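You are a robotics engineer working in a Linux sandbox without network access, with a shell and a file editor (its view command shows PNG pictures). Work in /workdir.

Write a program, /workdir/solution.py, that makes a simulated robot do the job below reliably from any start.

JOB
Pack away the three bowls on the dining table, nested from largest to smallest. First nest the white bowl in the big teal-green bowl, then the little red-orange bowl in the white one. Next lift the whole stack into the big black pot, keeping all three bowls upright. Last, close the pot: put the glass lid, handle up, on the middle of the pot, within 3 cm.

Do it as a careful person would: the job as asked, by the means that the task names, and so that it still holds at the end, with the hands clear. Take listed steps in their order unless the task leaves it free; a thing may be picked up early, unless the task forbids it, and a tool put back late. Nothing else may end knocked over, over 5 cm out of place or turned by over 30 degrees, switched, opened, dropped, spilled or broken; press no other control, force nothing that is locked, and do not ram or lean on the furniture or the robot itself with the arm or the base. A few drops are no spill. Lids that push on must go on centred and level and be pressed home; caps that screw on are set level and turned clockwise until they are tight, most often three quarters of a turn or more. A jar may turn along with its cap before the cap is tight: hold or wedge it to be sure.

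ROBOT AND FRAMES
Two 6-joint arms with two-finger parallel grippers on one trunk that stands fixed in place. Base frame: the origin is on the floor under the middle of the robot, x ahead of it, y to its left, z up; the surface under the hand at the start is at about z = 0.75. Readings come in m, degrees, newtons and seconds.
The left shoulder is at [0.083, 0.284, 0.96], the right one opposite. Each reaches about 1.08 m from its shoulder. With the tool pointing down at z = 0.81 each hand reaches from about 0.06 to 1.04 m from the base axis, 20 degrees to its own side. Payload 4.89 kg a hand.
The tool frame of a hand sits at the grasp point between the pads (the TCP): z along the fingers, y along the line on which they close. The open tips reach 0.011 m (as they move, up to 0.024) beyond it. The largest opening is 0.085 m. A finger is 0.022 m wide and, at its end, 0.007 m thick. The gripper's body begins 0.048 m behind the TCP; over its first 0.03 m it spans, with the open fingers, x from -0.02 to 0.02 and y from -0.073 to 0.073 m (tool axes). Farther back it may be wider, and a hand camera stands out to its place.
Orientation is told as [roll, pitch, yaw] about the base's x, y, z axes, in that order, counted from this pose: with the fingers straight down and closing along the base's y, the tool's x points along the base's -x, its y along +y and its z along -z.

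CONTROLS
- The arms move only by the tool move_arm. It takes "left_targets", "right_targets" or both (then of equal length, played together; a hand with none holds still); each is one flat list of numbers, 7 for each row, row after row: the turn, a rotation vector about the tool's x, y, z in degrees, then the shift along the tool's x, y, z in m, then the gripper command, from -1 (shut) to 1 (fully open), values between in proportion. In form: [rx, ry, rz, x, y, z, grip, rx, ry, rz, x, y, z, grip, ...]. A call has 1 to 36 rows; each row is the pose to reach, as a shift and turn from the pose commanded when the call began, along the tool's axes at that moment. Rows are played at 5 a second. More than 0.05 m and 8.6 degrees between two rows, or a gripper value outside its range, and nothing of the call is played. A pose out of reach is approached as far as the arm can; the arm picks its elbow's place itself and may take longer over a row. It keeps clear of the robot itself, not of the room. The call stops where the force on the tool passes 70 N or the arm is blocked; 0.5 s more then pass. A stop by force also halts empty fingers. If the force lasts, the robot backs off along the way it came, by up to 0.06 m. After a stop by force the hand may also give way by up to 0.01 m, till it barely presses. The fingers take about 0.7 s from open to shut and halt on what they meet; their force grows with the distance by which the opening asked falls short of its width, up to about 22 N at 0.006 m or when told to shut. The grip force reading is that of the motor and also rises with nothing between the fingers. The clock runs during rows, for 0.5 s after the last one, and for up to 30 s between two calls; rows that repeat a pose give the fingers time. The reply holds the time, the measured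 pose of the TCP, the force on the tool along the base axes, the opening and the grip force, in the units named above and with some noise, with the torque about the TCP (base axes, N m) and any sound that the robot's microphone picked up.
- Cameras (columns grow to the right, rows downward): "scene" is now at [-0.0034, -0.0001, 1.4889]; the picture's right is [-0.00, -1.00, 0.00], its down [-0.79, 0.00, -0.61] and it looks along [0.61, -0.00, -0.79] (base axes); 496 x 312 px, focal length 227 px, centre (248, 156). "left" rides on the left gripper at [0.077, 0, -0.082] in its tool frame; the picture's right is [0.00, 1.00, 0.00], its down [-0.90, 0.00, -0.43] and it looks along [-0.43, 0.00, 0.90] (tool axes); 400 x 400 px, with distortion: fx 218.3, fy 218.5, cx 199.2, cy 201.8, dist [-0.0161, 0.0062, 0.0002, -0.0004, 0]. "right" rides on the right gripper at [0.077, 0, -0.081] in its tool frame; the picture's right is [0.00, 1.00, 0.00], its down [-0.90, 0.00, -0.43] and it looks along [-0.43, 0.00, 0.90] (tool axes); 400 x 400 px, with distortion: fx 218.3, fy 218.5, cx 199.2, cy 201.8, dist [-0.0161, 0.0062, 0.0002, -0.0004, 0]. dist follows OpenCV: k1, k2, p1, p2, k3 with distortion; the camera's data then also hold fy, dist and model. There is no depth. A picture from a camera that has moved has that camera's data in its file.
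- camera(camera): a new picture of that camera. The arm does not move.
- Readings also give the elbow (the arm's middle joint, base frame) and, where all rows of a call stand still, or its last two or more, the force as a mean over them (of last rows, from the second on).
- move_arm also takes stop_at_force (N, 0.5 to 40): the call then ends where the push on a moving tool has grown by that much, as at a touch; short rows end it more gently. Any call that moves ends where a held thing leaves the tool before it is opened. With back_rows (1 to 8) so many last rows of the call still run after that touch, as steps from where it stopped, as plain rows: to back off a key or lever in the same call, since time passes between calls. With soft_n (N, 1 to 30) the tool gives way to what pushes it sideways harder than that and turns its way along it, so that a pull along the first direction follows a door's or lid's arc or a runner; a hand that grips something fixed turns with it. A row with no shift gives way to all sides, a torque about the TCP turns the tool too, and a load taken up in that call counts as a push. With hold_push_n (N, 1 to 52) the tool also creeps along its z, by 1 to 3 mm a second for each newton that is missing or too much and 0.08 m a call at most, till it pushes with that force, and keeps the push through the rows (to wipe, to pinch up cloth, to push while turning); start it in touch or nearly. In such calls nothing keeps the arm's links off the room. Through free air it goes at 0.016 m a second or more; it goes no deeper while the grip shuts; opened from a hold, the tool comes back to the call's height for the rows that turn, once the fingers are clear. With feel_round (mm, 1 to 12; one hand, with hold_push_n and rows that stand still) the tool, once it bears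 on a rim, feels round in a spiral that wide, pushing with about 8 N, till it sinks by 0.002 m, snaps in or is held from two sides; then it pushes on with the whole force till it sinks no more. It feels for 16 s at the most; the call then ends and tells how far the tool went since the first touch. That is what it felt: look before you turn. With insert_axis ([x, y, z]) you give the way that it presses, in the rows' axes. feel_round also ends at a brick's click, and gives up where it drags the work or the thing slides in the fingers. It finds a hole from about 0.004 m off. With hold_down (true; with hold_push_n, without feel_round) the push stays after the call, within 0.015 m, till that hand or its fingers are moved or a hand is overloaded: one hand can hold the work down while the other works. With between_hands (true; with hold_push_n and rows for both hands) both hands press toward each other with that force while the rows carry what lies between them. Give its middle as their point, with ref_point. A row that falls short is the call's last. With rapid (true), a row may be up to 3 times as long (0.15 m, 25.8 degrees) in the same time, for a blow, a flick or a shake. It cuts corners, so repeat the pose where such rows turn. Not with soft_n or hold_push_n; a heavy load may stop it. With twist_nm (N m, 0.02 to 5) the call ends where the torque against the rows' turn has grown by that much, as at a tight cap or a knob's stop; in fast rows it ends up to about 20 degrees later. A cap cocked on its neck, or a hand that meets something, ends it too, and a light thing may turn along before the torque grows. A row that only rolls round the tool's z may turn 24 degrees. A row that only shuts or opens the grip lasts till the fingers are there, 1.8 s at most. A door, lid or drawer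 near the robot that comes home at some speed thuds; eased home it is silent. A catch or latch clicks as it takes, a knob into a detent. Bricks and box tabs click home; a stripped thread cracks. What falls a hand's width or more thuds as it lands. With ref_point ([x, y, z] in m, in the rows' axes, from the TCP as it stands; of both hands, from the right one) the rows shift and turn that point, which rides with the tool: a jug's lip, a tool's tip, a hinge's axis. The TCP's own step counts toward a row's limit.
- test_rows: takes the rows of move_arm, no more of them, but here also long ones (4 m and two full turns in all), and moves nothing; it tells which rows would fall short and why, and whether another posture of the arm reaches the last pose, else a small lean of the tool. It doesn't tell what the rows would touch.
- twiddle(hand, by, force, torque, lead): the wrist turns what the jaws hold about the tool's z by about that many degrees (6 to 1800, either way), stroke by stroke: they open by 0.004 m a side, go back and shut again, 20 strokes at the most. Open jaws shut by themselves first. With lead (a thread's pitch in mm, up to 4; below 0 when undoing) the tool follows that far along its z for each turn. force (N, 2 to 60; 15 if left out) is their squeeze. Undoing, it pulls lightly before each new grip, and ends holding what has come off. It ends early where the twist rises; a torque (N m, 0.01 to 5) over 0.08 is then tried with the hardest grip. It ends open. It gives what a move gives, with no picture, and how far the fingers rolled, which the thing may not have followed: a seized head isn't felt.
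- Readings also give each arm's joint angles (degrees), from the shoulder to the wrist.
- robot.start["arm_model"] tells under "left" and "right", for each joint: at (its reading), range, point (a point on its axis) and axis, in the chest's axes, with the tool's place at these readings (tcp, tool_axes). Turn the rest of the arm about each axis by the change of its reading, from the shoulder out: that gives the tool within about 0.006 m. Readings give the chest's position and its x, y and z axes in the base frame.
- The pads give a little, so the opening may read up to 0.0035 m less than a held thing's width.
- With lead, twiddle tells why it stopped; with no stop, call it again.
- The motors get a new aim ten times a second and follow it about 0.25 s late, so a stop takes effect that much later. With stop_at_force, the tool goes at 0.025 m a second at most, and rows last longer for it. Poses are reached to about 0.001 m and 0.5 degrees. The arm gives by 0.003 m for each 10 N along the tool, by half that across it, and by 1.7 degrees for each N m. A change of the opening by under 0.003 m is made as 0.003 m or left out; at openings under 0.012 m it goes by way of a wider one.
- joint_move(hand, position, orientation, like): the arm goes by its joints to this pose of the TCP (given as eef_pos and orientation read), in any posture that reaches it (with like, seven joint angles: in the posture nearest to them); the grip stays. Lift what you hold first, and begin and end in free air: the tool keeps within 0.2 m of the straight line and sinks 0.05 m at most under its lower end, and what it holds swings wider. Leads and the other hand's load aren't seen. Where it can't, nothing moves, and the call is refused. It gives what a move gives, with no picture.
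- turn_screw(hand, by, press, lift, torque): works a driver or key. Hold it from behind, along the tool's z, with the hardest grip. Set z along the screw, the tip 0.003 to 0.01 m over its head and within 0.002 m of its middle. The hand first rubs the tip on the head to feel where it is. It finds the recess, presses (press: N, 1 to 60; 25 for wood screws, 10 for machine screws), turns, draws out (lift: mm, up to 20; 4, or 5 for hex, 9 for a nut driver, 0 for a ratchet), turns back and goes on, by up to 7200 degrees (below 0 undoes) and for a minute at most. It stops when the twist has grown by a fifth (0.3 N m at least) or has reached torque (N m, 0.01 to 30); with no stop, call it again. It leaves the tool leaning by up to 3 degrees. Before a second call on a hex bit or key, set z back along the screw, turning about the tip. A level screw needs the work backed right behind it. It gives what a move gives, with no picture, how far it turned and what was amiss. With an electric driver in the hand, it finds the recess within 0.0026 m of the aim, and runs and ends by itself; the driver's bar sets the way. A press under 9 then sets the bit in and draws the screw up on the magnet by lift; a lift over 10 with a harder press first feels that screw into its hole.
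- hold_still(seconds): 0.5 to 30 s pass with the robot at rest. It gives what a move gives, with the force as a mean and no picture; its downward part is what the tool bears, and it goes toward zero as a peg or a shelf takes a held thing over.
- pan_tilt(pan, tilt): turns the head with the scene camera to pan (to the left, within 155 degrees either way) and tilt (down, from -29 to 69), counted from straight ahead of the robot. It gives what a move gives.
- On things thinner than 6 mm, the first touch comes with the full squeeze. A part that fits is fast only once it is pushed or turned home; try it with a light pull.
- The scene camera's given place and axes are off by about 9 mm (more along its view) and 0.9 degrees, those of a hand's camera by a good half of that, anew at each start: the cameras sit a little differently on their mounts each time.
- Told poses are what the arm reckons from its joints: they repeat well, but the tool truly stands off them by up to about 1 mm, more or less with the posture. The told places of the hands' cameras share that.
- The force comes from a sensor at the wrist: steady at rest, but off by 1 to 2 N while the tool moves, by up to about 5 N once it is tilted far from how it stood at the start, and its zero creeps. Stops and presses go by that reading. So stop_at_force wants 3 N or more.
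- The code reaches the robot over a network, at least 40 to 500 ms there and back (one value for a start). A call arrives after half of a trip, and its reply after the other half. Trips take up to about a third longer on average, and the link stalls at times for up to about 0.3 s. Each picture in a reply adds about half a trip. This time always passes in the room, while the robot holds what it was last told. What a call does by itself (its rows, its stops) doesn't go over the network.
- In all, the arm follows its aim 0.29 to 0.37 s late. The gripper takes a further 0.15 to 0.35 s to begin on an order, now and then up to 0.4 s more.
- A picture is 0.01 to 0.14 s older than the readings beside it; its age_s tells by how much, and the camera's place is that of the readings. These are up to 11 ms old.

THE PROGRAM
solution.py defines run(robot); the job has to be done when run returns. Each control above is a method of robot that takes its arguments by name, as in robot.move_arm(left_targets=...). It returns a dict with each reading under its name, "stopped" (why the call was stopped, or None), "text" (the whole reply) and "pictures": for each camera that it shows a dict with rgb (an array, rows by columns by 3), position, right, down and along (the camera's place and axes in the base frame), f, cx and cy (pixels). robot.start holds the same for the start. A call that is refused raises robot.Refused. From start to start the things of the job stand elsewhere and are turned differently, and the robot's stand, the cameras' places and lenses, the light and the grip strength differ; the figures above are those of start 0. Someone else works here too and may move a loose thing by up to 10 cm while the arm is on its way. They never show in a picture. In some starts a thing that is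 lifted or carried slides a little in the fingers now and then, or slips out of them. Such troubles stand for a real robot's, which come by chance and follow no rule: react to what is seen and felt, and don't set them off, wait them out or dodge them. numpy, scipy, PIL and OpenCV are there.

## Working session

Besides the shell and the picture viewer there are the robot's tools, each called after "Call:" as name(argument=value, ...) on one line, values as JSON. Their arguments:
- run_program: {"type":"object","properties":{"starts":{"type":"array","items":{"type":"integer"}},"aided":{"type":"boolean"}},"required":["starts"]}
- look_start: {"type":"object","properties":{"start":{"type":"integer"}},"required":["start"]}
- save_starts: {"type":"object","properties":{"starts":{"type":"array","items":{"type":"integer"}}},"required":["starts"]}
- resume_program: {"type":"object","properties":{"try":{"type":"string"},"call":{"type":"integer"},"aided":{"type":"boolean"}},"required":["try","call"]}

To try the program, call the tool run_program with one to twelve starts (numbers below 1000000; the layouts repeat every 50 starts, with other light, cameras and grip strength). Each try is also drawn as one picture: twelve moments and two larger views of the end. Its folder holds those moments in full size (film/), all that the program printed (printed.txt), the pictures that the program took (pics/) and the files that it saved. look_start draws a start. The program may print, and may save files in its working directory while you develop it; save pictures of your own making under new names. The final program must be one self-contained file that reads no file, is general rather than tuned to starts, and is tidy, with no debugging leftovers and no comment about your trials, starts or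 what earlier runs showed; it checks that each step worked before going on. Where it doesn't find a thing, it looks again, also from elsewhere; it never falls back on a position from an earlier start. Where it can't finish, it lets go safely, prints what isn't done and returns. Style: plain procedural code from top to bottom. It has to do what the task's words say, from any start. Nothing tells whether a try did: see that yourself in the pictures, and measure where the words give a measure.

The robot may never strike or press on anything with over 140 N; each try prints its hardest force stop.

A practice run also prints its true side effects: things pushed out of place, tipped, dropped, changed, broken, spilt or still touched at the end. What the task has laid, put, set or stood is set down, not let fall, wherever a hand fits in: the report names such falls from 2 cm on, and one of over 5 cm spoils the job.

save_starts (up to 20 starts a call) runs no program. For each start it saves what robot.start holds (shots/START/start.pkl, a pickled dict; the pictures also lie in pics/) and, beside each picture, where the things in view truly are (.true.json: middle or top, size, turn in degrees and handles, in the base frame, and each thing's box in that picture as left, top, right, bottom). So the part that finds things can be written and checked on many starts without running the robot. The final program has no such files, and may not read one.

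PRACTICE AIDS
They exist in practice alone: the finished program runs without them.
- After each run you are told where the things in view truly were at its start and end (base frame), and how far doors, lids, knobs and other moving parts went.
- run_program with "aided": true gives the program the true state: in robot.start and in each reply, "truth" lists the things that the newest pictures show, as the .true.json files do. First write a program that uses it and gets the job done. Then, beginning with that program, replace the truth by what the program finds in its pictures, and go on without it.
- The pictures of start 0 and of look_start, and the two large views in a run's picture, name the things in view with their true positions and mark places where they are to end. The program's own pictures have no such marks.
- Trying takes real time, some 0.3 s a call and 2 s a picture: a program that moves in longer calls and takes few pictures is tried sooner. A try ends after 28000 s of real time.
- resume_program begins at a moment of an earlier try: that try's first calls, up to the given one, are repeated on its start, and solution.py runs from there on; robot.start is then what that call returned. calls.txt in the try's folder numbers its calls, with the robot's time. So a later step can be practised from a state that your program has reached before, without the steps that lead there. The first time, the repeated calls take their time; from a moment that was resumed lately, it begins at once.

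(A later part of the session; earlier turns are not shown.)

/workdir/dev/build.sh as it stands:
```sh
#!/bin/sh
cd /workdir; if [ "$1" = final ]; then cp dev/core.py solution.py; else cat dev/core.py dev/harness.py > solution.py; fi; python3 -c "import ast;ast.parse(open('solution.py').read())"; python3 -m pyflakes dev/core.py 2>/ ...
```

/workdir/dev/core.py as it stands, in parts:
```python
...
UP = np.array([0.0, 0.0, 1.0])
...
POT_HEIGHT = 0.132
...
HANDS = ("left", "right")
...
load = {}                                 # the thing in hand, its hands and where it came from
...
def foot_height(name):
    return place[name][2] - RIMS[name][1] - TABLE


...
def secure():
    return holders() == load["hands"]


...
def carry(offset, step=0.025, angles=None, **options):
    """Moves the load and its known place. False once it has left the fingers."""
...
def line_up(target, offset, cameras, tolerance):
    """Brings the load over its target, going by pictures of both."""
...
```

```bash
cd /workdir; sed -n 480,960p dev/core.py
```

```text
def likely_places(name):
    """Where to look: the last known place, what the head sees, and then all over the table."""
    if name in place:
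        yield place[name]
    park(HANDS)
    for pan in (0, 25, -25):
        readings.update(link["robot"].pan_tilt(pan=pan, tilt=52))
        pose = spot_from_head(photograph(["scene"])[0], name)
        if pose is not None:
            yield pose
    for x, y in ((0.42, 0.3), (0.42, 0.0), (0.42, -0.3), (0.7, -0.3), (0.7, 0.0), (0.7, 0.3)):
        yield np.array([x, y])


def overhead(hand, name, point):
    """A pose within the arm's reach from which the hand's camera looks down on this point."""
    out = way(ARM_BASE[hand], point)
    position = ARM_BASE[hand] + np.clip(np.linalg.norm(out), 0.32, 0.78) * bearing(heading(out))
    return np.r_[position[:2], VIEW_HEIGHT[name], 0, 0, heading(out)]


def look_down(name, hand, point):
    """A thing's pose, or None, as a hand's camera sees it from over this point, and the view."""
    above = overhead(hand, name, point)
    travel({hand: above})
    view = photograph([hand])[0]
    pose = None if name in fallen else spot([view], name, levels(name, point), 0.18, LOOSE, 0.16)
    if pose is None:
        move({hand: moved(above, 0.08 * SIDE[hand] * bearing(above[5] + 90) + 0.03 * UP)})
        pose = spot_fallen([view, *photograph([hand])], name, point)
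    return pose, view


def find(name, hand):
    """Looks down on a thing with a hand's camera, searching for it if need be. Returns the view."""
    park([other for other in HANDS if other != hand])
    opening[hand] = WIDE
    for guess in likely_places(name):
        for _ in range(3):
            pose, view = look_down(name, hand, guess)
            if pose is None:
                break
            if distance(pose, guess) < 0.05:
                place[name] = pose
                return view
            guess = pose
    raise RuntimeError(f"the {name} rim is nowhere to be seen")


def fit_mount(views, name, poses):
    """How a hand's camera truly sits, from views of one still rim, and the worst view's misfit."""
    edges = [find_edges(view, name, pose, 2.5)[0] for view, pose in zip(views, poses)]
    spread = np.r_[[0.004] * 3, [0.008] * 3]

    def errors(trial):
        return [misfit(view, name, standing(name, trial[6:]), found, trial[:6]) for view, found in zip(views, edges)]

    trial = np.r_[mount[views[0]["camera"]], np.mean(poses, 0)[:2]]
    for loss in ("linear", "cauchy"):
        trial = least_squares(lambda x: np.concatenate([*errors(x), x[:6] / spread]), trial,
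                              x_scale=0.003, loss=loss, f_scale=1.5).x
    return trial[:6], max(np.median(np.abs(error)) for error in errors(trial))


def calibrate(hand, name):
    """Measures how a hand's camera sits by looking at one thing from several sides."""
    for _ in range(3):
        find(name, hand)
        middle, views, poses = overhead(hand, name, place[name]), [], []
        for yaw, sideways, rise in ((-80, 0.05, 0.03), (80, -0.05, 0.03), (0, 0.06, -0.02), (0, -0.06, -0.02)):
            move({hand: middle + np.r_[sideways * bearing(middle[5] + yaw + 90) + rise * UP, 0, 0, yaw]})
            view = photograph([hand])[0]
            pose = spot([view], name, [standing(name, place[name])], 0.04, LOOSE, 0.1)
            if pose is not None:
                views.append(view)
                poses.append(pose)
        if len(views) == 4:
            correction, error = fit_mount(views, name, poses)
            if error < 0.8:
                mount[hand] = correction
                return
    raise RuntimeError(f"the {hand} camera's views don't agree")


def nested(name):
    """True if the bowls down to this one sit squarely in each other."""
    view = find("teal", "left")
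    for outer, inner in zip(BOWLS, BOWLS[1:BOWLS.index(name) + 1]):
        rest = moved(place[outer], (RIMS[inner][1] + BOWL_FLOOR - RIMS[outer][1]) * rim_axes(place[outer])[:, 2])
        pose = spot([view], inner, [rest], 0.04, LOOSE, 0.12)
        if pose is None:
            return False
        place[inner] = pose
        if distance(pose, rest) > 0.025 or abs(pose[2] - rest[2]) > 0.012 or tilt(pose - rest) > 12:
            return False
    return True


# ---------------------------------------------------------------- handling things

def holders():
    return [hand for hand in load["hands"] if holds(hand)]


def secure():
    return holders() == load["hands"]


def take(name, grasp, width, wary):
    """Closes the fingers on a thing. grasp gives the hands' poses for a pose of its rim.

    False if it has moved, if something is in the way or if the fingers come up empty.
    A wary approach also gives up when the close views don't show the thing.
    """
    before, goals = place[name], grasp(place[name])
    hands = list(goals)
    load.update(name=name, hands=hands, origin=before, angles=goals[hands[0]][3:])
    opening.update({hand: width for hand in hands})
    travel({hand: moved(goal, -0.06 * tool_axes(goal[3:])[:, 2]) for hand, goal in goals.items()})
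    seen = track(photograph(hands), name, 0.12)
    if distance(before, place[name]) > 0.01 or (wary and not seen):
        return False
    goals = grasp(place[name])
    move(goals, 0.004, stop_at_force=5)
    if any(np.linalg.norm((tool(hand) - goals[hand])[:3]) > 0.004 for hand in hands):
        return False
    if wary and name in BOWLS and spot(photograph(hands), name, [place[name]], 0.006, KNOWN, 0.06) is None:
        return False
    grip(hands, 0)
    return secure()


def carry(offset, step=0.025, angles=None, **options):
    """Moves the load and its known place. False once it has left the fingers."""
    name, hands = load["name"], load["hands"]
    before = np.mean([tool(hand) for hand in hands], 0)
    shift(hands, offset, step, angles, **options)
    after = np.mean([tool(hand) for hand in hands], 0)
    spin = tool_axes(after[3:]) @ tool_axes(before[3:]).T
    normal = spin @ rim_axes(place[name])[:, 2]
    place[name] = np.r_[after[:3] + spin @ (place[name][:3] - before[:3]), np.arcsin([-normal[1], normal[0]])]
    return secure()


def lift(height, onward=0):
    """Raises the load, and moves it onward, until its lowest point is so high over the table."""
    name = load["name"]
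    if not carry(0.025 * rim_axes(place[name])[:, 2], 0.008):
        return False
    if name in BOWLS:
        track(photograph(load["hands"]), name, 0.025, LOOSE)
    droop = (0.5 if name in BOWLS else 1) * RIMS[name][0] * np.sin(np.radians(tilt(place[name])))
    return carry(max(0, height + droop - foot_height(name)) * UP + onward, 0.02)


def line_up(target, offset, cameras, tolerance):
    """Brings the load over its target, going by pictures of both."""
    name, hands = load["name"], load["hands"]
    for step in range(6):
        gap = way(place[name], place[target]) + offset
        if step > 0 and np.linalg.norm(gap) < tolerance:
            return True
        if not in_reach({hand: [moved(tool(hand), gap)] for hand in hands}) or not carry(gap):
            return False
        views = photograph(cameras)
        if len(hands) == 1:
            track(views, name, 0.025, LOOSE)
        if not track(without(views, name) if name in BOWLS else views, target, 0.13):
            return False
    return False


def lower(height):
    """Lowers the load until it touches something. Returns how far it then is over this height."""
    name = load["name"]
    while holders() and foot_height(name) > height - 0.012:
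        before, holding = foot_height(name), holders()
        carry(-min(0.1, before - height + 0.015) * UP, 0.003, stop_at_force=4.5)
        if holders() == holding and (readings["stopped"] or foot_height(name) > before - 0.002):
            break
    return foot_height(name) - height


def let_go(play):
    """Opens the fingers by so much and draws the hands back."""
    name, hands = load["name"], load["hands"]
    if any(opening[hand] == 0 for hand in hands):
        fallen.discard(name)
        if not secure() or tilt(place[name]) > 12:
            fallen.update(BOWLS if name == "teal" else [name])
        grip(hands, max(readings[hand + "_width"] for hand in hands) + play)
    shift(hands, -0.06 * tool_axes(attitude[hands[0]])[:, 2], 0.015)
    load.clear()


def roll_down(hand):
    """Rolls a stack that hangs from one hand back onto its foot and slides it to where it stood."""
    if distance(place["teal"], place["pot"]) < RIMS["pot"][0] + 0.04:
        carry((POT_HEIGHT + HANGING + 0.01 - foot_height("teal")) * UP, 0.01)
    outward = SIDE[hand] * tool_axes(attitude[hand])[:, 1]
    if foot_height("teal") > 0.11:
        carry(way(place["teal"], load["origin"]) - HANGING * outward, 0.012)
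    gap = lower(0)
    shift([other for other in HANDS if other != hand], 0.06 * UP, 0.015)
    for out, down in ((0.4, 0.12), (0.4, 0.19), (0.35, 0.29), (0.25, 0.4)):
        if holds(hand):
            shift([hand], gap * (out * outward - down * UP), 0.003, stop_at_force=20)
    if holds(hand) and tool(hand)[2] < load["origin"][2] + 0.035:
        shift([hand], way(tool(hand), load["origin"]) + RIMS["teal"][0] * outward, 0.005, stop_at_force=15)


def put_back():
    """Sets what is still held down where it came from, and frees the hands."""
    if not load:
        return
    name = load["name"]
    if secure() and distance(place[name], load["origin"]) > 0.03:
        carry(max(0, POT_HEIGHT + 0.025 - foot_height(name)) * UP)
        carry(np.zeros(3), angles=load["angles"])
        carry(way(place[name], load["origin"]))
    if secure():
        lower(0)
    if holders() and not secure():
        roll_down(holders()[0])
    let_go(0.02)


# ---------------------------------------------------------------- the bowls

def roomy(point, names):
    """True if a gripper at this point is clear of these things."""
    return all(distance(point, place[name]) > RIMS[name][0] + 0.05 for name in names)


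def rim_pinch(name, pose, side, lean):
    """The pose in which the fingers straddle a bowl's wall at this bearing from its middle."""
    axes = rim_axes(pose) @ tool_axes([-lean, 0, side - 90])
    point = pose[:3] + (RIMS[name][0] - 0.001) * rim_axes(pose) @ bearing(side)
    return tool_pose(point + (0.014 if name == "red" else 0.018) * axes[:, 2], axes)


def free_sides(name, pose):
    """The bearings from which the left hand can get at a bowl, those with a fairly upright hand first."""
    others = [other for other in ("teal", "pot") if distance(pose, place[other]) > 0.08]
    pinches = {side: rim_pinch(name, pose, side, WALL_SLOPE) for side in (90, 125, 55, 160, 20, 195, -15, -50)}
    sides = [side for side, pinch in pinches.items()
             if roomy(pose[:3] + (RIMS[name][0] + 0.02) * bearing(side), others)
             and in_reach({"left": [moved(pinch, 0.12 * UP), pinch]})]
    return sorted(sides, key=lambda side: max(25, np.hypot(*pinches[side][3:5]))) or [90]


def passing_height(name, target):
    """How high a bowl has to go on its way: over the teal bowl, or over the pot if that is near."""
    route = np.linspace(place[name], place[target], 20)
    near_pot = min(distance(point, place["pot"]) for point in route) < RIMS["pot"][0] + RIMS[name][0] + 0.05
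    return (POT_HEIGHT if near_pot else RIMS["teal"][1]) + 0.028


def open_stretch(name, target):
    """The first part of a bowl's way, as far as it keeps well clear of the other things."""
    step, stretch = 0.01 * bearing(heading(way(place[name], place[target]))), np.zeros(3)
    for _ in range(12):
        ahead = moved(place[name], stretch + step)
        if all(distance(ahead, place[other]) > RIMS[name][0] + RIMS[other][0] + 0.06
               for other in place if other != name):
            stretch = stretch + step
    return stretch


def set_in_bowl(name, into, side):
    """Carries the held bowl over the larger one and sets it down in there."""
    height = passing_height(name, into)
    if not lift(height, open_stretch(name, into)):
        return False
    if not carry(np.zeros(3), angles=np.array([-10.0, 0, side - 90])):
        return False
    for _ in range(3):
        # A little beyond the middle, the knuckle stays clear of the teal rim.
        if not line_up(into, -0.005 * bearing(side), ["left"], 0.004):
            return False
        gap = lower(foot_height(into) + BOWL_FLOOR)
        if not holds("left"):
            return False
        if gap < 0.016:
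            let_go(0.009)
            return True
        if not lift(height):
            return False
    return False


def nest(name, into):
    misses = 0
    for _ in range(ATTEMPTS):
        if nested(name):
            return
        find(name, "left")
        sides = free_sides(name, place[name])
        side = sides[misses // 2 % len(sides)]
        end_side = free_sides(name, standing(name, place[into]))[0]
        if take(name, lambda pose: {"left": rim_pinch(name, pose, side, WALL_SLOPE)}, 0.028, misses < 4):
            set_in_bowl(name, into, end_side)
        else:
            misses += 1
        put_back()
    if not nested(name):
        raise RuntimeError(f"the {name} bowl doesn't get into the {into} one")


# ---------------------------------------------------------------- the stack

def stack_pinch(pose, pitch, yaw):
    """Poses for both hands on opposite sides of the teal rim, shallow enough to reach far into the pot."""
    axes = tool_axes([0, pitch, yaw])
    rim = rim_axes(pose) if tilt(pose) > 4 else np.eye(3)
    radius, depth = (0.0987, 0.0178) if pitch == 0 else (0.0992, 0.0138)
    return {hand: tool_pose(pose[:3] + rim @ (SIDE[hand] * radius * axes[:, 1] - depth * UP), axes) for hand in HANDS}


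def stack_angles():
    """The most upright pitch and yaw with which both hands get the stack into the pot."""
    across = way(place["teal"], place["pot"])
    across *= 1 + 0.02 / np.linalg.norm(across)
    for pitch in (0, -10, -20):
        for yaw in (0, 20, -20, 40, -40):
            goals = stack_pinch(place["teal"], pitch, yaw)
            routes = {hand: [moved(goal, 0.16 * UP), moved(goal, 0.16 * UP + across), moved(goal, across)]
                      for hand, goal in goals.items()}
            if all(roomy(goal, ["pot"]) for goal in goals.values()) and in_reach(routes):
                return pitch, yaw
    raise RuntimeError("the hands can't reach both the stack and the pot")


def set_in_pot():
    """Carries the held stack over the pot and lowers it until the knuckles meet the pot's rim."""
    if not lift(POT_HEIGHT + 0.022):
        return False
    uneven = (tool("left")[2] - tool("right")[2]) / 2
    if abs(uneven) > 0.004:
        move({hand: moved(tool(hand), -SIDE[hand] * uneven * UP) for hand in HANDS}, 0.004)
        place["teal"][3:] = 0
    across = tool_axes(attitude["left"])[:, 1]
    place["teal"][:3] += across * (across @ ((tool("left") + tool("right"))[:3] / 2 - place["teal"][:3]))
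    if not line_up("pot", 0, HANDS, 0.004):
        return False
    if lower(POT_HEIGHT - 0.05) > 0 or (secure() and not line_up("pot", 0, HANDS, 0.001)):
        return False
    for gap in (0.019, 0.019, 0.021, 0.024, 0.028):
        if lower(POT_FLOOR) < gap or not secure():
            let_go(0.005)
            return True
        push = across @ np.add(readings["left_ft_force"], readings["right_ft_force"])
        carry(0.004 * UP + np.copysign(0.0015, push) * across)
    return False


def stack_in_pot():
    """True if the stack stands in the pot. A stack that has come apart is nested anew."""
    find("pot", "left")
    if not nested("red"):
        nest("white", "teal")
        nest("red", "white")
    upright = max(tilt(place[name]) for name in BOWLS) < 15
    return upright and distance(place["teal"], place["pot"]) < 0.025 and foot_height("teal") < POT_FLOOR + 0.012


def stow():
    misses = 0
    for _ in range(ATTEMPTS):
        if stack_in_pot():
            return
        pitch, yaw = stack_angles()
        if take("teal", lambda pose: stack_pinch(pose, pitch, yaw), 0.028, misses < 4):
            set_in_pot()
        else:
            misses += 1
        put_back()
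    if not stack_in_pot():
        raise RuntimeError("the stack doesn't get into the pot")


# ---------------------------------------------------------------- the lid

def handle_pinch(pose, pitch, yaw):
    return tool_pose(pose[:3] + 0.037 * rim_axes(pose)[:, 2], rim_axes(pose) @ tool_axes([0, pitch, yaw]))


def lid_angles(handle, end_yaw):
    """Pitch and yaw for taking the handle such that the hand also reaches the top of the pot."""
    yaws = sorted((yaw for yaw in (handle, handle - 180) if -100 < yaw < 150), key=lambda yaw: abs(yaw - end_yaw))
    for pitch in (-20, -10, -30, 0, 10, 20):
        for yaw in yaws:
            goal = handle_pinch(place["lid"], pitch, yaw)
            end = handle_pinch(standing("lid", place["pot"], POT_HEIGHT + 0.04), pitch, end_yaw)
            if in_reach({"right": [goal, np.r_[goal[:2], end[2], goal[3:]], end]}):
                return pitch, yaw
    raise RuntimeError("the hand can't reach both the lid and the pot")


def set_on_pot(pitch, yaw):
    """Carries the held lid over the pot and sets it down, while the left hand's camera watches."""
    opening["left"] = WIDE
    if not lift(POT_HEIGHT + 0.03):
        return False
    travel({"left": np.r_[place["pot"][:2] + 0.24 * bearing(130)[:2], 1.08, 0, -15, -50]})
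    if not carry(0.4 * way(place["lid"], place["pot"]), angles=np.array([0.0, pitch, yaw])):
        return False
    if not line_up("pot", 0, HANDS, 0.004):
        return False
    if abs(lower(POT_HEIGHT)) > 0.012 or not holds("right"):
        return False
    let_go(0.03)
    return True


def closed(view):
    """True if the lid lies level on the middle of the pot, with none of the pot's rim beside it."""
    if abs(foot_height("lid") - POT_HEIGHT) > 0.012:
        return False
    beside = spot(without([view], "lid"), "pot", [place["pot"]], 0.13, KNOWN, 0.12)
    if beside is not None:
        place["pot"] = beside
    return tilt(place["lid"]) < 6 and distance(place["lid"], place["pot"]) < 0.012


def close():
    misses = 0
    for _ in range(ATTEMPTS):
        view = find("lid", "right")
        if closed(view):
            return
        end_yaw = heading(way(ARM_BASE["right"], place["pot"]))
        pitch, yaw = lid_angles(handle_heading(view, place["lid"]), end_yaw)
        if take("lid", lambda pose: {"right": handle_pinch(pose, pitch, yaw)}, 0.045, misses < 4):
            set_on_pot(pitch, end_yaw)
        else:
            misses += 1
        put_back()
    if not closed(find("lid", "right")):
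        raise RuntimeError("the lid doesn't get onto the pot")


# ---------------------------------------------------------------- the job

def survey():
    """Gets a first place for every thing and calibrates the hands' cameras."""
    view = make_view("scene", link["robot"].start["pictures"]["scene"])
    for name in RIMS:
        pose = spot_from_head(view, name)
        if pose is not None:
            place[name] = pose
    calibrate("right", "lid")
    calibrate("left", "white")
    find("pot", "left")


def run(robot):
    link["robot"] = robot
    readings.update(robot.start)
    attitude.update({hand: tool(hand)[3:] for hand in HANDS})
    to_do = ["nest the white bowl", "nest the red bowl", "lift the stack into the pot", "put the lid on the pot"]
    try:
        survey()
        nest("white", "teal")
        to_do.pop(0)
        nest("red", "white")
        to_do.pop(0)
        stow()
        to_do.pop(0)
        close()
        print("Done: the bowls are nested in the closed pot.")
    except (RuntimeError, robot.Refused) as trouble:
        print(f"Stopped, because {trouble}. Not done: {'; '.join(to_do)}.")
        put_back()
    park(HANDS)
```

```bash
cd /workdir; sed -n 108,192p runs/022_start26/log.txt | cut -c1-330; ls runs/022_start26 runs/022_start26/pics | head -100
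```

```text
#97 pic23 left nest>set_in_bowl>line_up
      spot red left span 0.025 geo 0.31 cpu 0.2 [0.3856 0.0301 0.9066] tilt 5.6 ERR [-0.4 -2.9] dz 4.1 truetilt 7
      spot white left span 0.13 geo 0.48 cpu 0.1 [0.3858 0.0349 0.8195] tilt 0.0 ERR [-0.2 -0.1] dz -0.8 truetilt 0
#98 t=128.3 nest>set_in_bowl>lower>carry left p=[0.3865, 0.0789, 0.8231] o=[-10.1, 0.2, 0.2] F=[0.2, 0.4, 0.6] T=[-0.04, -0.03, -0.01] w=0.0064 
#99 t=129.5 nest>set_in_bowl>lower>carry left p=[0.3866, 0.0789, 0.8227] o=[-10.0, 0.3, 0.1] F=[-0.1, 0.7, -0.4] T=[-0.06, -0.01, -0.04] w=0.0064 STOP stopped in row 3 (left hand): the force on the tool changed by as much as was asked; the c
#100 t=130.8 nest>set_in_bowl>let_go>grip left p=[0.3866, 0.0789, 0.8226] o=[-10.1, 0.2, 0.1] F=[0.1, 1.2, 0.3] T=[-0.14, 0.01, -0.04] w=0.0161 
#101 t=132.5 nest>set_in_bowl>let_go left p=[0.3856, 0.0891, 0.8816] o=[-10.1, 0.2, 0.1] F=[0.1, 0.6, -0.3] T=[-0.11, 0.0, -0.04] w=0.0161 
#102 t=134.6 nest>nested>find>look_down>travel left p=[0.3857, 0.0889, 1.0001] o=[-9.7, 0.2, 0.2] F=[0.0, 0.9, 0.1] T=[-0.13, 0.0, -0.05] w=0.0851 
#103 t=137.2 nest>nested>find>look_down>travel left p=[0.3844, 0.0374, 1.0002] o=[-0.1, -0.2, -49.7] F=[0.0, 0.7, 0.1] T=[-0.12, 0.0, -0.04] w=0.0851 
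      TRUE red [0.387, 0.034, 0.785] yaw 90.0 tilt 0 [0.764, 0.807]
#104 pic24 left nest>nested>find>look_down
      spot teal left span 0.18 geo 0.44 cpu 0.3 [0.3852 0.0376 0.8391] tilt 0.5 ERR [-0.8 -0.4] dz -0.3 truetilt 0
      spot white left span 0.04 geo 0.48 cpu 0.2 [0.3858 0.0348 0.8189] tilt 0.3 ERR [-0.2 -0.2] dz -1.4 truetilt 0
      spot red left span 0.04 geo 0.47 cpu 0.2 [0.3863 0.0336 0.8040] tilt 0.6 ERR [-0.7 -0.4] dz -1.5 truetilt 0
#105 t=139.2 stow>stack_in_pot>find>look_down>travel left p=[0.3843, 0.0375, 1.0703] o=[-0.1, -0.3, -49.7] F=[0.0, 0.4, 0.3] T=[-0.07, 0.0, -0.03] w=0.0851 
#106 t=141.5 stow>stack_in_pot>find>look_down>travel left p=[0.6435, 0.0373, 1.0701] o=[0.1, -0.1, -33.4] F=[-0.2, 0.4, 0.3] T=[-0.08, -0.05, -0.03] w=0.0851 
#107 pic25 left stow>stack_in_pot>find>look_down
      spot pot left span 0.18 geo 0.46 cpu 0.3 [0.6435 0.0385 0.8832] tilt 0.4 ERR [-0.5 -0.5] dz -0.8 truetilt 0
#108 t=144.3 stow>stack_in_pot>nested>find>look_down>travel left p=[0.3848, 0.038, 0.9998] o=[0.1, 0.0, -49.6] F=[0.6, 0.1, 0.4] T=[-0.01, 0.07, -0.02] w=0.0851 
#109 pic26 left stow>stack_in_pot>nested>find>look_down
      spot teal left span 0.18 geo 0.44 cpu 0.3 [0.3851 0.0377 0.8393] tilt 0.3 ERR [-0.9 -0.3] dz -0.1 truetilt 0
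      spot white left span 0.04 geo 0.49 cpu 0.2 [0.3855 0.0348 0.8195] tilt 0.3 ERR [-0.5 -0.2] dz -0.8 truetilt 0
      spot red left span 0.04 geo 0.44 cpu 0.2 [0.3862 0.0336 0.8037] tilt 0.4 ERR [-0.8 -0.4] dz -1.8 truetilt 0
#111 t=148.7 stow>take>travel left p=[0.3851, 0.1364, 0.9305] o=[-0.2, 0.3, 0.0] F=[-0.5, 0.3, 0.7] T=[-0.05, -0.09, 0.0] w=0.0275 
#111 t=148.7 stow>take>travel right p=[0.3846, -0.0609, 0.9307] o=[0.0, 0.1, 0.2] F=[0.3, -0.5, -1.0] T=[0.07, 0.02, 0.01] w=0.0284 
#112 t=151.0 stow>take>travel left p=[0.3851, 0.136, 0.9055] o=[0.4, -0.1, 0.0] F=[0.0, 0.6, 0.6] T=[-0.09, 0.0, 0.0] w=0.0275 
#112 t=151.0 stow>take>travel right p=[0.3854, -0.0611, 0.9057] o=[0.0, 0.1, -0.3] F=[0.2, -0.3, 0.1] T=[0.04, 0.03, 0.02] w=0.0284 
#113 pic27 left stow>take
#114 pic28 right stow>take
      spot teal left+right span 0.12 geo 0.36 cpu 0.1 [0.3855 0.0385 0.8392] tilt 0.3 ERR [-0.5 0.5] dz -0.2 truetilt 0
#115 t=155.5 stow>take left p=[0.3855, 0.1371, 0.8455] o=[-0.1, -0.1, 0.0] F=[0.2, 0.4, 0.7] T=[-0.07, 0.03, -0.01] w=0.0275 
#115 t=155.5 stow>take right p=[0.386, -0.0597, 0.8452] o=[0.0, -0.3, 0.1] F=[0.1, -0.1, -0.9] T=[0.02, 0.01, 0.01] w=0.0284 
#116 pic29 left stow>take
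#117 pic30 right stow>take
      spot teal left+right span 0.006 geo 0.42 cpu 0.1 [0.3859 0.0384 0.8389] tilt 0.3 ERR [-0.1 0.4] dz -0.5 truetilt 0
#118 t=157.5 stow>take>grip left p=[0.3854, 0.1379, 0.8454] o=[-0.8, -0.1, -0.5] F=[-1.4, 4.3, 0.9] T=[-0.57, -0.01, -0.26] w=0.0112 
#118 t=157.5 stow>take>grip right p=[0.387, -0.0604, 0.8451] o=[0.9, -0.3, -0.2] F=[1.8, -2.2, -0.9] T=[0.46, -0.03, -0.17] w=0.0112 
#119 t=159.2 stow>set_in_pot>lift>carry left p=[0.3845, 0.1378, 0.8683] o=[-1.1, 0.0, -0.5] F=[-2.0, 2.0, -4.5] T=[-0.66, 0.01, -0.31] w=0.0112 
#119 t=159.2 stow>set_in_pot>lift>carry right p=[0.3863, -0.0605, 0.8691] o=[1.0, -0.2, -0.2] F=[2.5, -1.2, -6.1] T=[0.48, 0.06, -0.18] w=0.0112 
      TRUE white [0.386, 0.036, 0.813] yaw 166.0 tilt 0 [0.78, 0.846]
      TRUE teal [0.385, 0.039, 0.819] yaw 2.0 tilt 0 [0.773, 0.865]
      TRUE red [0.387, 0.035, 0.809] yaw 90.0 tilt 0 [0.787, 0.831]
#120 pic31 left stow>set_in_pot>lift
#121 pic32 right stow>set_in_pot>lift
      spot teal left+right span 0.025 geo 0.27 cpu 0.3 [0.3854 0.0390 0.8620] tilt 1.2 ERR [-0.6 0.0] dz -0.4 truetilt 0
#122 t=162.1 stow>set_in_pot>lift>carry left p=[0.385, 0.1375, 1.0009] o=[-1.1, 0.0, -0.6] F=[-2.1, 2.4, -4.9] T=[-0.71, 0.11, -0.32] w=0.0112 
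#122 t=162.1 stow>set_in_pot>lift>carry right p=[0.3864, -0.0609, 1.0015] o=[0.9, -0.3, -0.3] F=[2.8, -1.9, -5.5] T=[0.59, 0.0, -0.25] w=0.0112 
#124 t=165.3 stow>set_in_pot>line_up>carry left p=[0.6435, 0.1383, 1.0011] o=[-1.1, 0.0, -0.6] F=[-3.8, 1.8, -4.5] T=[-0.6, -0.01, -0.36] w=0.0112 
#124 t=165.3 stow>set_in_pot>line_up>carry right p=[0.644, -0.0599, 1.0023] o=[1.0, -0.4, -0.4] F=[2.8, -2.3, -5.5] T=[0.64, -0.12, -0.28] w=0.0108 
      TRUE white [0.644, 0.036, 0.946] yaw 165.0 tilt 0 [0.913, 0.979]
      TRUE teal [0.644, 0.039, 0.952] yaw 1.0 tilt 0 [0.905, 0.998]
      TRUE red [0.645, 0.035, 0.942] yaw 90.0 tilt 0 [0.92, 0.964]
#125 pic33 left stow>set_in_pot>line_up
#126 pic34 right stow>set_in_pot>line_up
      spot pot left+right span 0.13 geo 0.42 cpu 0.2 [0.6441 0.0397 0.8832] tilt 0.5 ERR [0.1 0.7] dz -0.8 truetilt 0
#127 t=170.9 stow>set_in_pot>lower>carry left p=[0.6435, 0.1386, 0.9392] o=[-1.5, 0.1, -0.8] F=[-2.1, 2.5, -3.4] T=[-0.75, 0.0, -0.37] w=0.0103 STOP stopped in row 23 (right hand): the force on the tool changed by as much as was asked; the
#127 t=170.9 stow>set_in_pot>lower>carry right p=[0.6441, -0.0606, 0.94] o=[0.9, -0.4, -0.4] F=[3.0, -1.8, -6.8] T=[0.43, 0.11, -0.06] w=0.0099 STOP stopped in row 23 (right hand): the force on the tool changed by as much as was asked; the
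#128 t=172.5 stow>put_back>carry left p=[0.6438, 0.1388, 1.0023] o=[-1.4, 0.1, -0.8] F=[-2.7, 3.8, -4.0] T=[-0.69, -0.01, -0.38] w=0.0103 
#128 t=172.5 stow>put_back>carry right p=[0.6441, -0.06, 1.0037] o=[0.6, -0.4, -0.3] F=[2.6, -3.3, -6.9] T=[0.45, -0.01, -0.17] w=0.0099 
#129 t=173.6 stow>put_back>carry left p=[0.6438, 0.1388, 1.0024] o=[-1.4, 0.1, -0.8] F=[-2.9, 3.6, -4.2] T=[-0.67, -0.03, -0.36] w=0.0103 
#129 t=173.6 stow>put_back>carry right p=[0.6441, -0.06, 1.0037] o=[0.6, -0.4, -0.3] F=[2.5, -3.8, -6.9] T=[0.5, -0.02, -0.19] w=0.0099 
#130 t=176.7 stow>put_back>carry left p=[0.384, 0.1372, 1.002] o=[-0.7, 0.1, -0.2] F=[-2.3, 4.2, -5.1] T=[-0.36, 0.01, -0.2] w=0.0092 
#130 t=176.7 stow>put_back>carry right p=[0.385, -0.0631, 1.003] o=[0.7, -0.3, -0.3] F=[2.8, -4.6, -4.7] T=[0.5, 0.05, -0.23] w=0.0097 
#131 t=184.4 stow>put_back>lower>carry left p=[0.384, 0.1377, 0.9023] o=[-0.6, 0.1, -0.2] F=[-1.4, 5.4, -5.0] T=[-0.42, 0.06, -0.15] w=0.0092 
#131 t=184.4 stow>put_back>lower>carry right p=[0.3855, -0.0627, 0.9036] o=[0.7, -0.2, -0.3] F=[1.7, -4.5, -5.1] T=[0.41, -0.03, -0.19] w=0.0097 
#132 t=188.9 stow>put_back>lower>carry left p=[0.3846, 0.1372, 0.8521] o=[-1.0, 0.0, -0.4] F=[-2.4, 3.4, -1.8] T=[-0.33, -0.02, -0.12] w=0.0092 STOP stopped in row 19 (right hand): the force on the tool changed by as much as was asked; the
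#132 t=188.9 stow>put_back>lower>carry right p=[0.3853, -0.0632, 0.8527] o=[0.9, -0.3, -0.5] F=[0.6, -5.3, -1.7] T=[0.45, 0.07, -0.12] w=0.0097 STOP stopped in row 19 (right hand): the force on the tool changed by as much as was asked; the
#133 t=191.0 stow>put_back>let_go>grip left p=[0.3845, 0.1372, 0.8523] o=[-1.3, -0.1, -0.5] F=[0.0, 0.0, 0.4] T=[-0.02, 0.0, -0.03] w=0.0297 
#133 t=191.0 stow>put_back>let_go>grip right p=[0.3852, -0.0636, 0.8525] o=[1.5, -0.4, -0.6] F=[0.2, -0.2, -0.6] T=[0.03, 0.04, 0.01] w=0.0299 
#134 t=192.7 stow>put_back>let_go left p=[0.3846, 0.136, 0.9119] o=[-0.3, 0.0, 0.0] F=[0.1, 0.3, -0.4] T=[-0.04, 0.02, -0.05] w=0.0297 
#134 t=192.7 stow>put_back>let_go right p=[0.3848, -0.0621, 0.9133] o=[0.0, 0.0, -0.1] F=[0.6, -0.5, -0.9] T=[0.07, 0.09, 0.0] w=0.0299 
#135 t=194.7 stow>stack_in_pot>find>park>travel right p=[0.3839, -0.0621, 1.1] o=[0.0, 0.0, -0.1] F=[1.0, 0.2, -0.7] T=[-0.03, 0.13, 0.0] w=0.0299 
#136 t=198.0 stow>stack_in_pot>find>park>travel right p=[0.4516, -0.5199, 1.0996] o=[0.1, 0.0, -0.1] F=[-0.1, -0.5, -0.9] T=[0.06, -0.01, 0.01] w=0.0299 
#137 t=199.7 stow>stack_in_pot>find>look_down>travel left p=[0.3844, 0.1356, 1.0708] o=[-0.1, -0.2, 0.0] F=[-0.4, 0.5, -0.7] T=[-0.08, -0.06, -0.03] w=0.0847 
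#138 t=202.0 stow>stack_in_pot>find>look_down>travel left p=[0.644, 0.0397, 1.0687] o=[-0.2, 0.2, -32.9] F=[-0.7, 0.3, -0.1] T=[-0.05, -0.1, -0.04] w=0.0847 
      TRUE white [0.385, 0.033, 0.789] yaw 165.0 tilt 0 [0.757, 0.822]
      TRUE teal [0.385, 0.035, 0.795] yaw 1.0 tilt 0 [0.75, 0.841]
      TRUE red [0.386, 0.032, 0.785] yaw 90.0 tilt 0 [0.764, 0.807]
#139 pic35 left stow>stack_in_pot>find>look_down
      spot pot left span 0.18 geo 0.46 cpu 0.4 [0.6436 0.0386 0.8833] tilt 0.4 ERR [-0.4 -0.4] dz -0.7 truetilt 0
#140 t=204.8 stow>stack_in_pot>nested>find>look_down>travel left p=[0.3854, 0.0378, 0.9997] o=[0.0, -0.2, -49.9] F=[0.0, 0.0, 0.0] T=[0.0, 0.0, -0.02] w=0.0847 
#141 pic36 left stow>stack_in_pot>nested>find>look_down
      spot teal left span 0.18 geo 0.42 cpu 0.3 [0.3838 0.0349 0.8391] tilt 0.4 ERR [-1.2 -0.1] dz -0.3 truetilt 0
      spot white left span 0.04 geo 0.47 cpu 0.2 [0.3841 0.0325 0.8192] tilt 0.5 ERR [-0.9 -0.5] dz -1.1 truetilt 0
      spot red left span 0.04 geo 0.46 cpu 0.2 [0.3847 0.0314 0.8037] tilt 0.8 ERR [-1.3 -0.6] dz -1.8 truetilt 0
runs/022_start26:
calls.txt
film
film.png
log.pkl
log.txt
pics
printed.txt
solution.py

runs/022_start26/pics:
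000_left.json
000_left.png
000_right.json
000_right.png
000_scene.json
000_scene.png
004_right.json
004_right.png
006_right.json
006_right.png
009_right.json
009_right.png
011_right.json
011_right.png
014_right.json
014_right.png
019_left.json
019_left.png
021_left.json
021_left.png
024_left.json
024_left.png
026_left.json
026_left.png
029_left.json
029_left.png
032_left.json
032_left.png
035_left.json
035_left.png
038_left.json
038_left.png
056_left.json
056_left.png
058_left.json
058_left.png
062_left.json
062_left.png
068_left.json
068_left.png
077_left.json
077_left.png
080_left.json
080_left.png
082_left.json
082_left.png
103_left.json
103_left.png
105_left.json
105_left.png
109_left.json
109_left.png
115_left.json
115_left.png
124_left.json
124_left.png
127_left.json
127_left.png
129_left.json
129_left.png
134_left.json
134_left.png
135_right.json
135_right.png
138_left.json
138_left.png
139_right.json
139_right.png
142_left.json
142_left.png
143_right.json
143_right.png
148_left.json
148_left.png
149_right.json
149_right.png
165_left.json
165_left.png
167_left.json
167_left.png
172_left.json
172_left.png
173_right.json
173_right.png
175_left.json
175_left.png
176_right.json
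176_right.png
179_left.json
```

```bash
cd /workdir; cat dev/harness.py; sed -n 213,260p runs/022_start26/log.txt | cut -c1-260
```

```text
# ======================= DEV HARNESS (logging only) =======================
import pickle, traceback, time as _time
_NAMES={'white':'soup bowl','teal':'snack bowl','red':'salsa bowl','pot':'stock pot','lid':'pot lid'}
_LOG=[]; _TXT=[]; _W={}; _EV=[]
def _say(*a): _TXT.append(' '.join(str(x) for x in a))
def _f(v,n=4): return '['+' '.join(f'{x:.{n}f}' for x in v)+']'
def _where(): return '>'.join(f.name for f in traceback.extract_stack()[:-2] if f.name in _FUN and f.name not in('run','follow','move','shift','photograph'))
def _truth(r):
    T={t['name']:t for t in r.get('truth',[]) or [] if 'centre' in t}
    for k,n in _NAMES.items():
        if n in T:
            t=T[n]
            if k in _W and (np.linalg.norm(np.array(t['centre'])-_W[k]['centre'])>0.0015 or abs(t['tilt']-_W[k]['tilt'])>1):
                _say('      TRUE',k,t['centre'],'yaw',t['yaw'],'tilt',t['tilt'],t['foot_top_z'])
                d=np.linalg.norm(np.array(t['centre'])-_W[k]['centre'])
                if d>0.012 and not any(readings[h+'_width']>0.0015 and opening[h]==0 for h in HANDS) and t['foot_top_z'][0]<0.752 and _W[k]['foot_top_z'][0]<0.752: _EV.append(f"t{readings['clock']:.0f} MOVED {k} {d:.3f}")
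            _W[k]=t
    return {k:T[n] for k,n in _NAMES.items() if n in T}
class _Proxy:
    def __init__(s,robot): s._r=robot; s.Refused=robot.Refused; s.start={k:v for k,v in robot.start.items() if k!='truth'}; s.n=0
    def __getattr__(s,m):
        def call(**kw):
            s.n+=1; w=_where()
            try: r=getattr(s._r,m)(**kw)
            except Exception as e: _say('REFUSED',m,w,e); _EV.append('REFUSED '+str(e)[:100]); raise
            if m=='camera':
                c=kw['camera']; p=dict(r['pictures'][c]); p['rgb']=cv2.imencode('.png',p['rgb'])[1]; T=_truth(r)
                _LOG.append(dict(cam=c,tag=w,n=s.n,pic=p,truth=T,known=dict(_W),mount={k:v.copy() for k,v in mount.items()},place={k:v.copy() for k,v in place.items()},load=dict(load),read={k:v for k,v in readings.items() if k not in('pictures','truth','text','arm_model')}))
                _say(f'#{s.n} pic{len(_LOG)-1} {c} {w}')
            elif m=='test_rows':
                if 'every row' not in r['text']: _say(f'#{s.n} reach',w,r['text'][:300].replace('\n',' '))
            else:
                for h in HANDS:
                    if h+'_targets' in kw: _say(f"#{s.n} t={r['clock']:.1f} {w} {h} p={r[h+'_eef_pos']} o={r[h+'_orientation']} F={r[h+'_ft_force']} T={r[h+'_wrist_torque']} w={r[h+'_width']}",('STOP '+r['stopped'][:90]) if r['stopped'] else '',*[f'{k}={v}' for k,v in r.items() if 'sound' in k or 'short' in k or 'heard' in k])
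                if r['stopped'] and not ('as much as was asked' in r['stopped'] and 'lower' in w): _EV.append(f"t{r['clock']:.0f} {w}: {r['stopped'][11:50]} z{r['left_eef_pos'][2]:.2f}/{r['right_eef_pos'][2]:.2f}")
            return {k:v for k,v in r.items() if k!='truth'}
        return call
_FUN={k for k,v in list(globals().items()) if callable(v) and getattr(v,'__module__',None)==__name__ and not k.startswith('_')}
_spot,_refine,_run,_fit_mount,_handle=spot,refine,run,fit_mount,handle_heading
_SC=[]
def refine(*a):
    r=_refine(*a); _SC.append(r); return r
def spot(views,name,guesses,span,slack,least):
    _SC.clear(); t0=_time.process_time(); p=_spot(views,name,guesses,span,slack,least); s=''
    sc=[x[1] for x in _SC if p is not None and x[0] is p] or [max([x[1] for x in _SC]+[0])]
    if p is not None:
        s=f'{_f(p[:3])} tilt {tilt(p):.1f}'
        if name in _W: t=_W[name]; s+=f" ERR {_f((p[:2]-t['centre'][:2])*1000,1)} dz {(p[2]-RIMS[name][1]-t['foot_top_z'][0])*1000:.1f} truetilt {t['tilt']}"
    else: _EV.append(f"t{readings['clock']:.0f} none:{name}@{_where().split('>')[-1]}") if 'nested' not in _where() and 'closed' not in _where() else None
    _say(f"      spot {name} {'+'.join(v['camera'] for v in views)} span {span} geo {sc[0]:.2f} cpu {_time.process_time()-t0:.1f}",s or 'NONE')
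    return p
def fit_mount(*a):
    r=_fit_mount(*a); _say('      mount',_f(r[0][:3]*1000,1),_f(np.degrees(r[0][3:]),2),round(r[1],2)); return r
def handle_heading(*a):
    r=_handle(*a); _say('      handle',r,'true',_W.get('lid',{}).get('yaw')); return r
def run(robot):
    readings.update(robot.start); _truth(robot.start)
    try: _run(_Proxy(robot))
    except Exception: print(traceback.format_exc()[-900:]); _say(traceback.format_exc())
    finally:
        pickle.dump(_LOG,open('log.pkl','wb')); open('log.txt','w').write('\n'.join(_TXT)); print('clock',readings['clock'],'|',' | '.join(_EV)[:900])
#153 pic42 right stow>set_in_pot>lift
      spot teal left+right span 0.025 geo 0.29 cpu 0.4 [0.3846 0.0355 0.8623] tilt 1.5 ERR [-0.4 0.5] dz -0.1 truetilt 0
#154 t=222.5 stow>set_in_pot>lift>carry left p=[0.3846, 0.1344, 1.0015] o=[-0.9, 0.1, -0.7] F=[-2.5, 1.8, -5.2] T=[-0.75, -0.01, -0.31] w=0.0112 
#154 t=222.5 stow>set_in_pot>lift>carry right p=[0.3852, -0.064, 1.0027] o=[0.9, -0.3, -0.5] F=[2.8, -1.7, -6.2] T=[0.64, 0.03, -0.21] w=0.0108 
#156 t=225.7 stow>set_in_pot>line_up>carry left p=[0.6443, 0.1376, 1.0001] o=[-0.5, 0.2, -0.5] F=[-3.4, 3.8, -5.0] T=[-0.39, -0.12, -0.25] w=0.0103 
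#156 t=225.7 stow>set_in_pot>line_up>carry right p=[0.6445, -0.0611, 1.0024] o=[0.7, -0.2, -0.5] F=[2.8, -4.0, -5.3] T=[0.5, 0.01, -0.28] w=0.0103 
      TRUE white [0.644, 0.035, 0.943] yaw 165.0 tilt 2 [0.908, 0.978]
      TRUE teal [0.644, 0.037, 0.949] yaw 1.0 tilt 2 [0.899, 0.999]
      TRUE red [0.645, 0.033, 0.939] yaw 90.0 tilt 2 [0.916, 0.963]
#157 pic43 left stow>set_in_pot>line_up
#158 pic44 right stow>set_in_pot>line_up
      spot pot left+right span 0.13 geo 0.40 cpu 0.2 [0.6439 0.0396 0.8831] tilt 0.4 ERR [-0.1 0.6] dz -0.9 truetilt 0
#159 t=233.1 stow>set_in_pot>lower>carry left p=[0.644, 0.1379, 0.912] o=[-0.5, 0.2, -0.5] F=[-2.4, 4.3, -5.6] T=[-0.45, 0.04, -0.24] w=0.0103 
#159 t=233.1 stow>set_in_pot>lower>carry right p=[0.6445, -0.0608, 0.9145] o=[0.8, -0.2, -0.5] F=[2.8, -4.8, -5.7] T=[0.66, 0.0, -0.27] w=0.0103 
#161 t=234.3 stow>set_in_pot>line_up>carry left p=[0.644, 0.1384, 0.912] o=[-0.5, 0.2, -0.5] F=[-2.3, 6.0, -5.1] T=[-0.39, 0.04, -0.24] w=0.0103 
#161 t=234.3 stow>set_in_pot>line_up>carry right p=[0.6446, -0.0603, 0.9145] o=[0.8, -0.2, -0.5] F=[3.0, -6.1, -5.9] T=[0.56, 0.05, -0.27] w=0.0103 
      TRUE white [0.644, 0.036, 0.855] yaw 165.0 tilt 2 [0.82, 0.89]
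      TRUE teal [0.644, 0.038, 0.861] yaw 1.0 tilt 2 [0.811, 0.911]
      TRUE red [0.645, 0.034, 0.851] yaw 90.0 tilt 2 [0.828, 0.875]
#162 pic45 left stow>set_in_pot>line_up
#163 pic46 right stow>set_in_pot>line_up
      spot pot left+right span 0.13 geo 0.37 cpu 0.1 [0.6439 0.0396 0.8829] tilt 0.4 ERR [-0.1 0.6] dz -1.1 truetilt 0
#164 t=238.9 stow>set_in_pot>lower>carry left p=[0.6443, 0.1384, 0.8662] o=[-0.7, 0.2, -0.7] F=[-2.3, 2.1, 0.4] T=[-0.27, 0.0, -0.09] w=0.0103 STOP stopped in row 18 (left hand): the force on the tool changed by as much as was asked; the 
#164 t=238.9 stow>set_in_pot>lower>carry right p=[0.6445, -0.0604, 0.8672] o=[1.2, -0.2, -0.5] F=[1.6, -2.4, -5.0] T=[0.51, -0.03, -0.22] w=0.0103 STOP stopped in row 18 (left hand): the force on the tool changed by as much as was asked; the 
#165 t=241.5 stow>set_in_pot>let_go>grip left p=[0.6445, 0.138, 0.8671] o=[-0.1, 0.2, -0.2] F=[0.6, -0.5, 2.1] T=[-0.01, -0.04, -0.03] w=0.0156 
#165 t=241.5 stow>set_in_pot>let_go>grip right p=[0.6446, -0.0603, 0.8683] o=[1.6, -0.4, -0.7] F=[-0.3, 0.9, 2.5] T=[0.02, -0.04, 0.0] w=0.0152 
#166 t=243.2 stow>set_in_pot>let_go left p=[0.6447, 0.1372, 0.9262] o=[0.2, 0.0, -0.2] F=[-0.3, 0.3, -0.7] T=[-0.04, -0.06, -0.04] w=0.0156 
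#166 t=243.2 stow>set_in_pot>let_go right p=[0.6439, -0.0586, 0.928] o=[0.0, 0.1, 0.3] F=[0.4, -0.7, -1.3] T=[0.1, 0.05, -0.01] w=0.0156 
#167 t=245.2 stow>stack_in_pot>find>park>travel right p=[0.6432, -0.0587, 1.1005] o=[0.0, 0.1, 0.3] F=[1.0, -1.1, -0.8] T=[0.16, 0.13, 0.0] w=0.0156 
#168 t=248.7 stow>stack_in_pot>find>park>travel right p=[0.4482, -0.5191, 1.0984] o=[0.0, -0.1, -0.2] F=[1.3, -0.4, -0.6] T=[0.06, 0.19, 0.01] w=0.0156 
#169 t=250.4 stow>stack_in_pot>find>look_down>travel left p=[0.6447, 0.1373, 1.0702] o=[0.1, 0.0, -0.2] F=[-0.3, 0.4, -0.6] T=[-0.06, -0.05, -0.04] w=0.0851 
#170 t=252.3 stow>stack_in_pot>find>look_down>travel left p=[0.6439, 0.0394, 1.07] o=[0.0, 0.1, -33.2] F=[0.0, 0.6, 0.2] T=[-0.11, 0.01, -0.03] w=0.0851 
      TRUE white [0.645, 0.037, 0.794] yaw 166.0 tilt 0 [0.762, 0.827]
      TRUE teal [0.644, 0.037, 0.8] yaw 2.0 tilt 0 [0.755, 0.846]
      TRUE red [0.645, 0.036, 0.79] yaw 90.0 tilt 0 [0.769, 0.812]
#171 pic47 left stow>stack_in_pot>find>look_down
      spot pot left span 0.18 geo 0.46 cpu 0.3 [0.6436 0.0384 0.8833] tilt 0.4 ERR [-0.4 -0.6] dz -0.7 truetilt 0
#172 t=254.0 stow>stack_in_pot>nested>find>look_down>travel left p=[0.6438, 0.0398, 0.9998] o=[-0.1, 0.0, -33.1] F=[-0.3, 0.1, 0.5] T=[-0.05, -0.05, -0.03] w=0.0851 
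#173 pic48 left stow>stack_in_pot>nested>find>look_down
      spot teal left span 0.18 geo 0.33 cpu 0.2 [0.6439 0.0359 0.8430] tilt 0.3 ERR [-0.1 -1.1] dz -1.4 truetilt 0
      spot white left span 0.04 geo 0.47 cpu 0.1 [0.6440 0.0365 0.8236] tilt 0.3 ERR [-1.0 -0.5] dz -1.7 truetilt 0
      spot red left span 0.04 geo 0.46 cpu 0.1 [0.6449 0.0353 0.8078] tilt 0.6 ERR [-0.1 -0.7] dz -2.7 truetilt 0
#174 t=256.2 close>find>park>travel left p=[0.6435, 0.0398, 1.1004] o=[-0.1, 0.0, -33.1] F=[0.0, 0.2, -0.4] T=[-0.03, -0.02, -0.05] w=0.0851 
#175 t=259.7 close>find>park>travel left p=[0.4492, 0.5191, 1.099] o=[-0.1, -0.1, 0.0] F=[-0.1, 0.1, -0.2] T=[-0.03, -0.02, -0.03] w=0.0851 
#176 t=262.0 close>find>look_down>travel right p=[0.4032, -0.2828, 1.0503] o=[0.1, -0.1, 21.7] F=[0.8, -0.7, 0.0] T=[0.11, 0.09, 0.0] w=0.0851 
#177 pic49 right close>find>look_down
      spot lid right span 0.18 geo 0.46 cpu 0.7 [0.4014 -0.2857 0.7539] tilt 0.4 ERR [0.4 1.3] dz 0.1 truetilt 0
      handle 87.0 true 88.0
```

```bash
cd /workdir; python3 - <<'E'
s=open('dev/core.py').read()
old='''    if not line_up("pot", 0, HANDS, 0.004):
        return False
    if lower(POT_HEIGHT - 0.05) > 0 or (secure() and not line_up("pot", 0, HANDS, 0.001)):
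        return False
    for gap in'''
new='''    if not enter_pot():
        return False
    for gap in'''
assert s.count(old)==1
s=s.replace(old,new)
old='''def set_in_pot():
'''
new='''def enter_pot():
    """Lowers the held stack part of the way into the pot, lining it up anew after each touch."""
    for _ in range(3):
        if not line_up("pot", 0, HANDS, 0.004):
            return False
        if lower(POT_HEIGHT - 0.05) <= 0:
            return not secure() or line_up("pot", 0, HANDS, 0.001)
        if not carry(0.015 * UP):
            return False
    return False


def set_in_pot():
'''
assert s.count(old)==1
s=s.replace(old,new)
open('dev/core.py','w').write(s)
E
cat > dev/x6.py <<'E'

# ---- DEV: force one early stop while entering the pot
_lower=lower; _N=[0]
def lower(height):
    if load['name']=='teal' and abs(height-(POT_HEIGHT-0.05))<1e-6 and _N[0]<1:
        _N[0]+=1; _lower(height+0.03); return foot_height('teal')-height
    return _lower(height)
E
dev/build.sh; cat dev/x6.py >> solution.py; python3 -c "import ast;ast.parse(open('solution.py').read())"
```

```text
1029 solution.py
```

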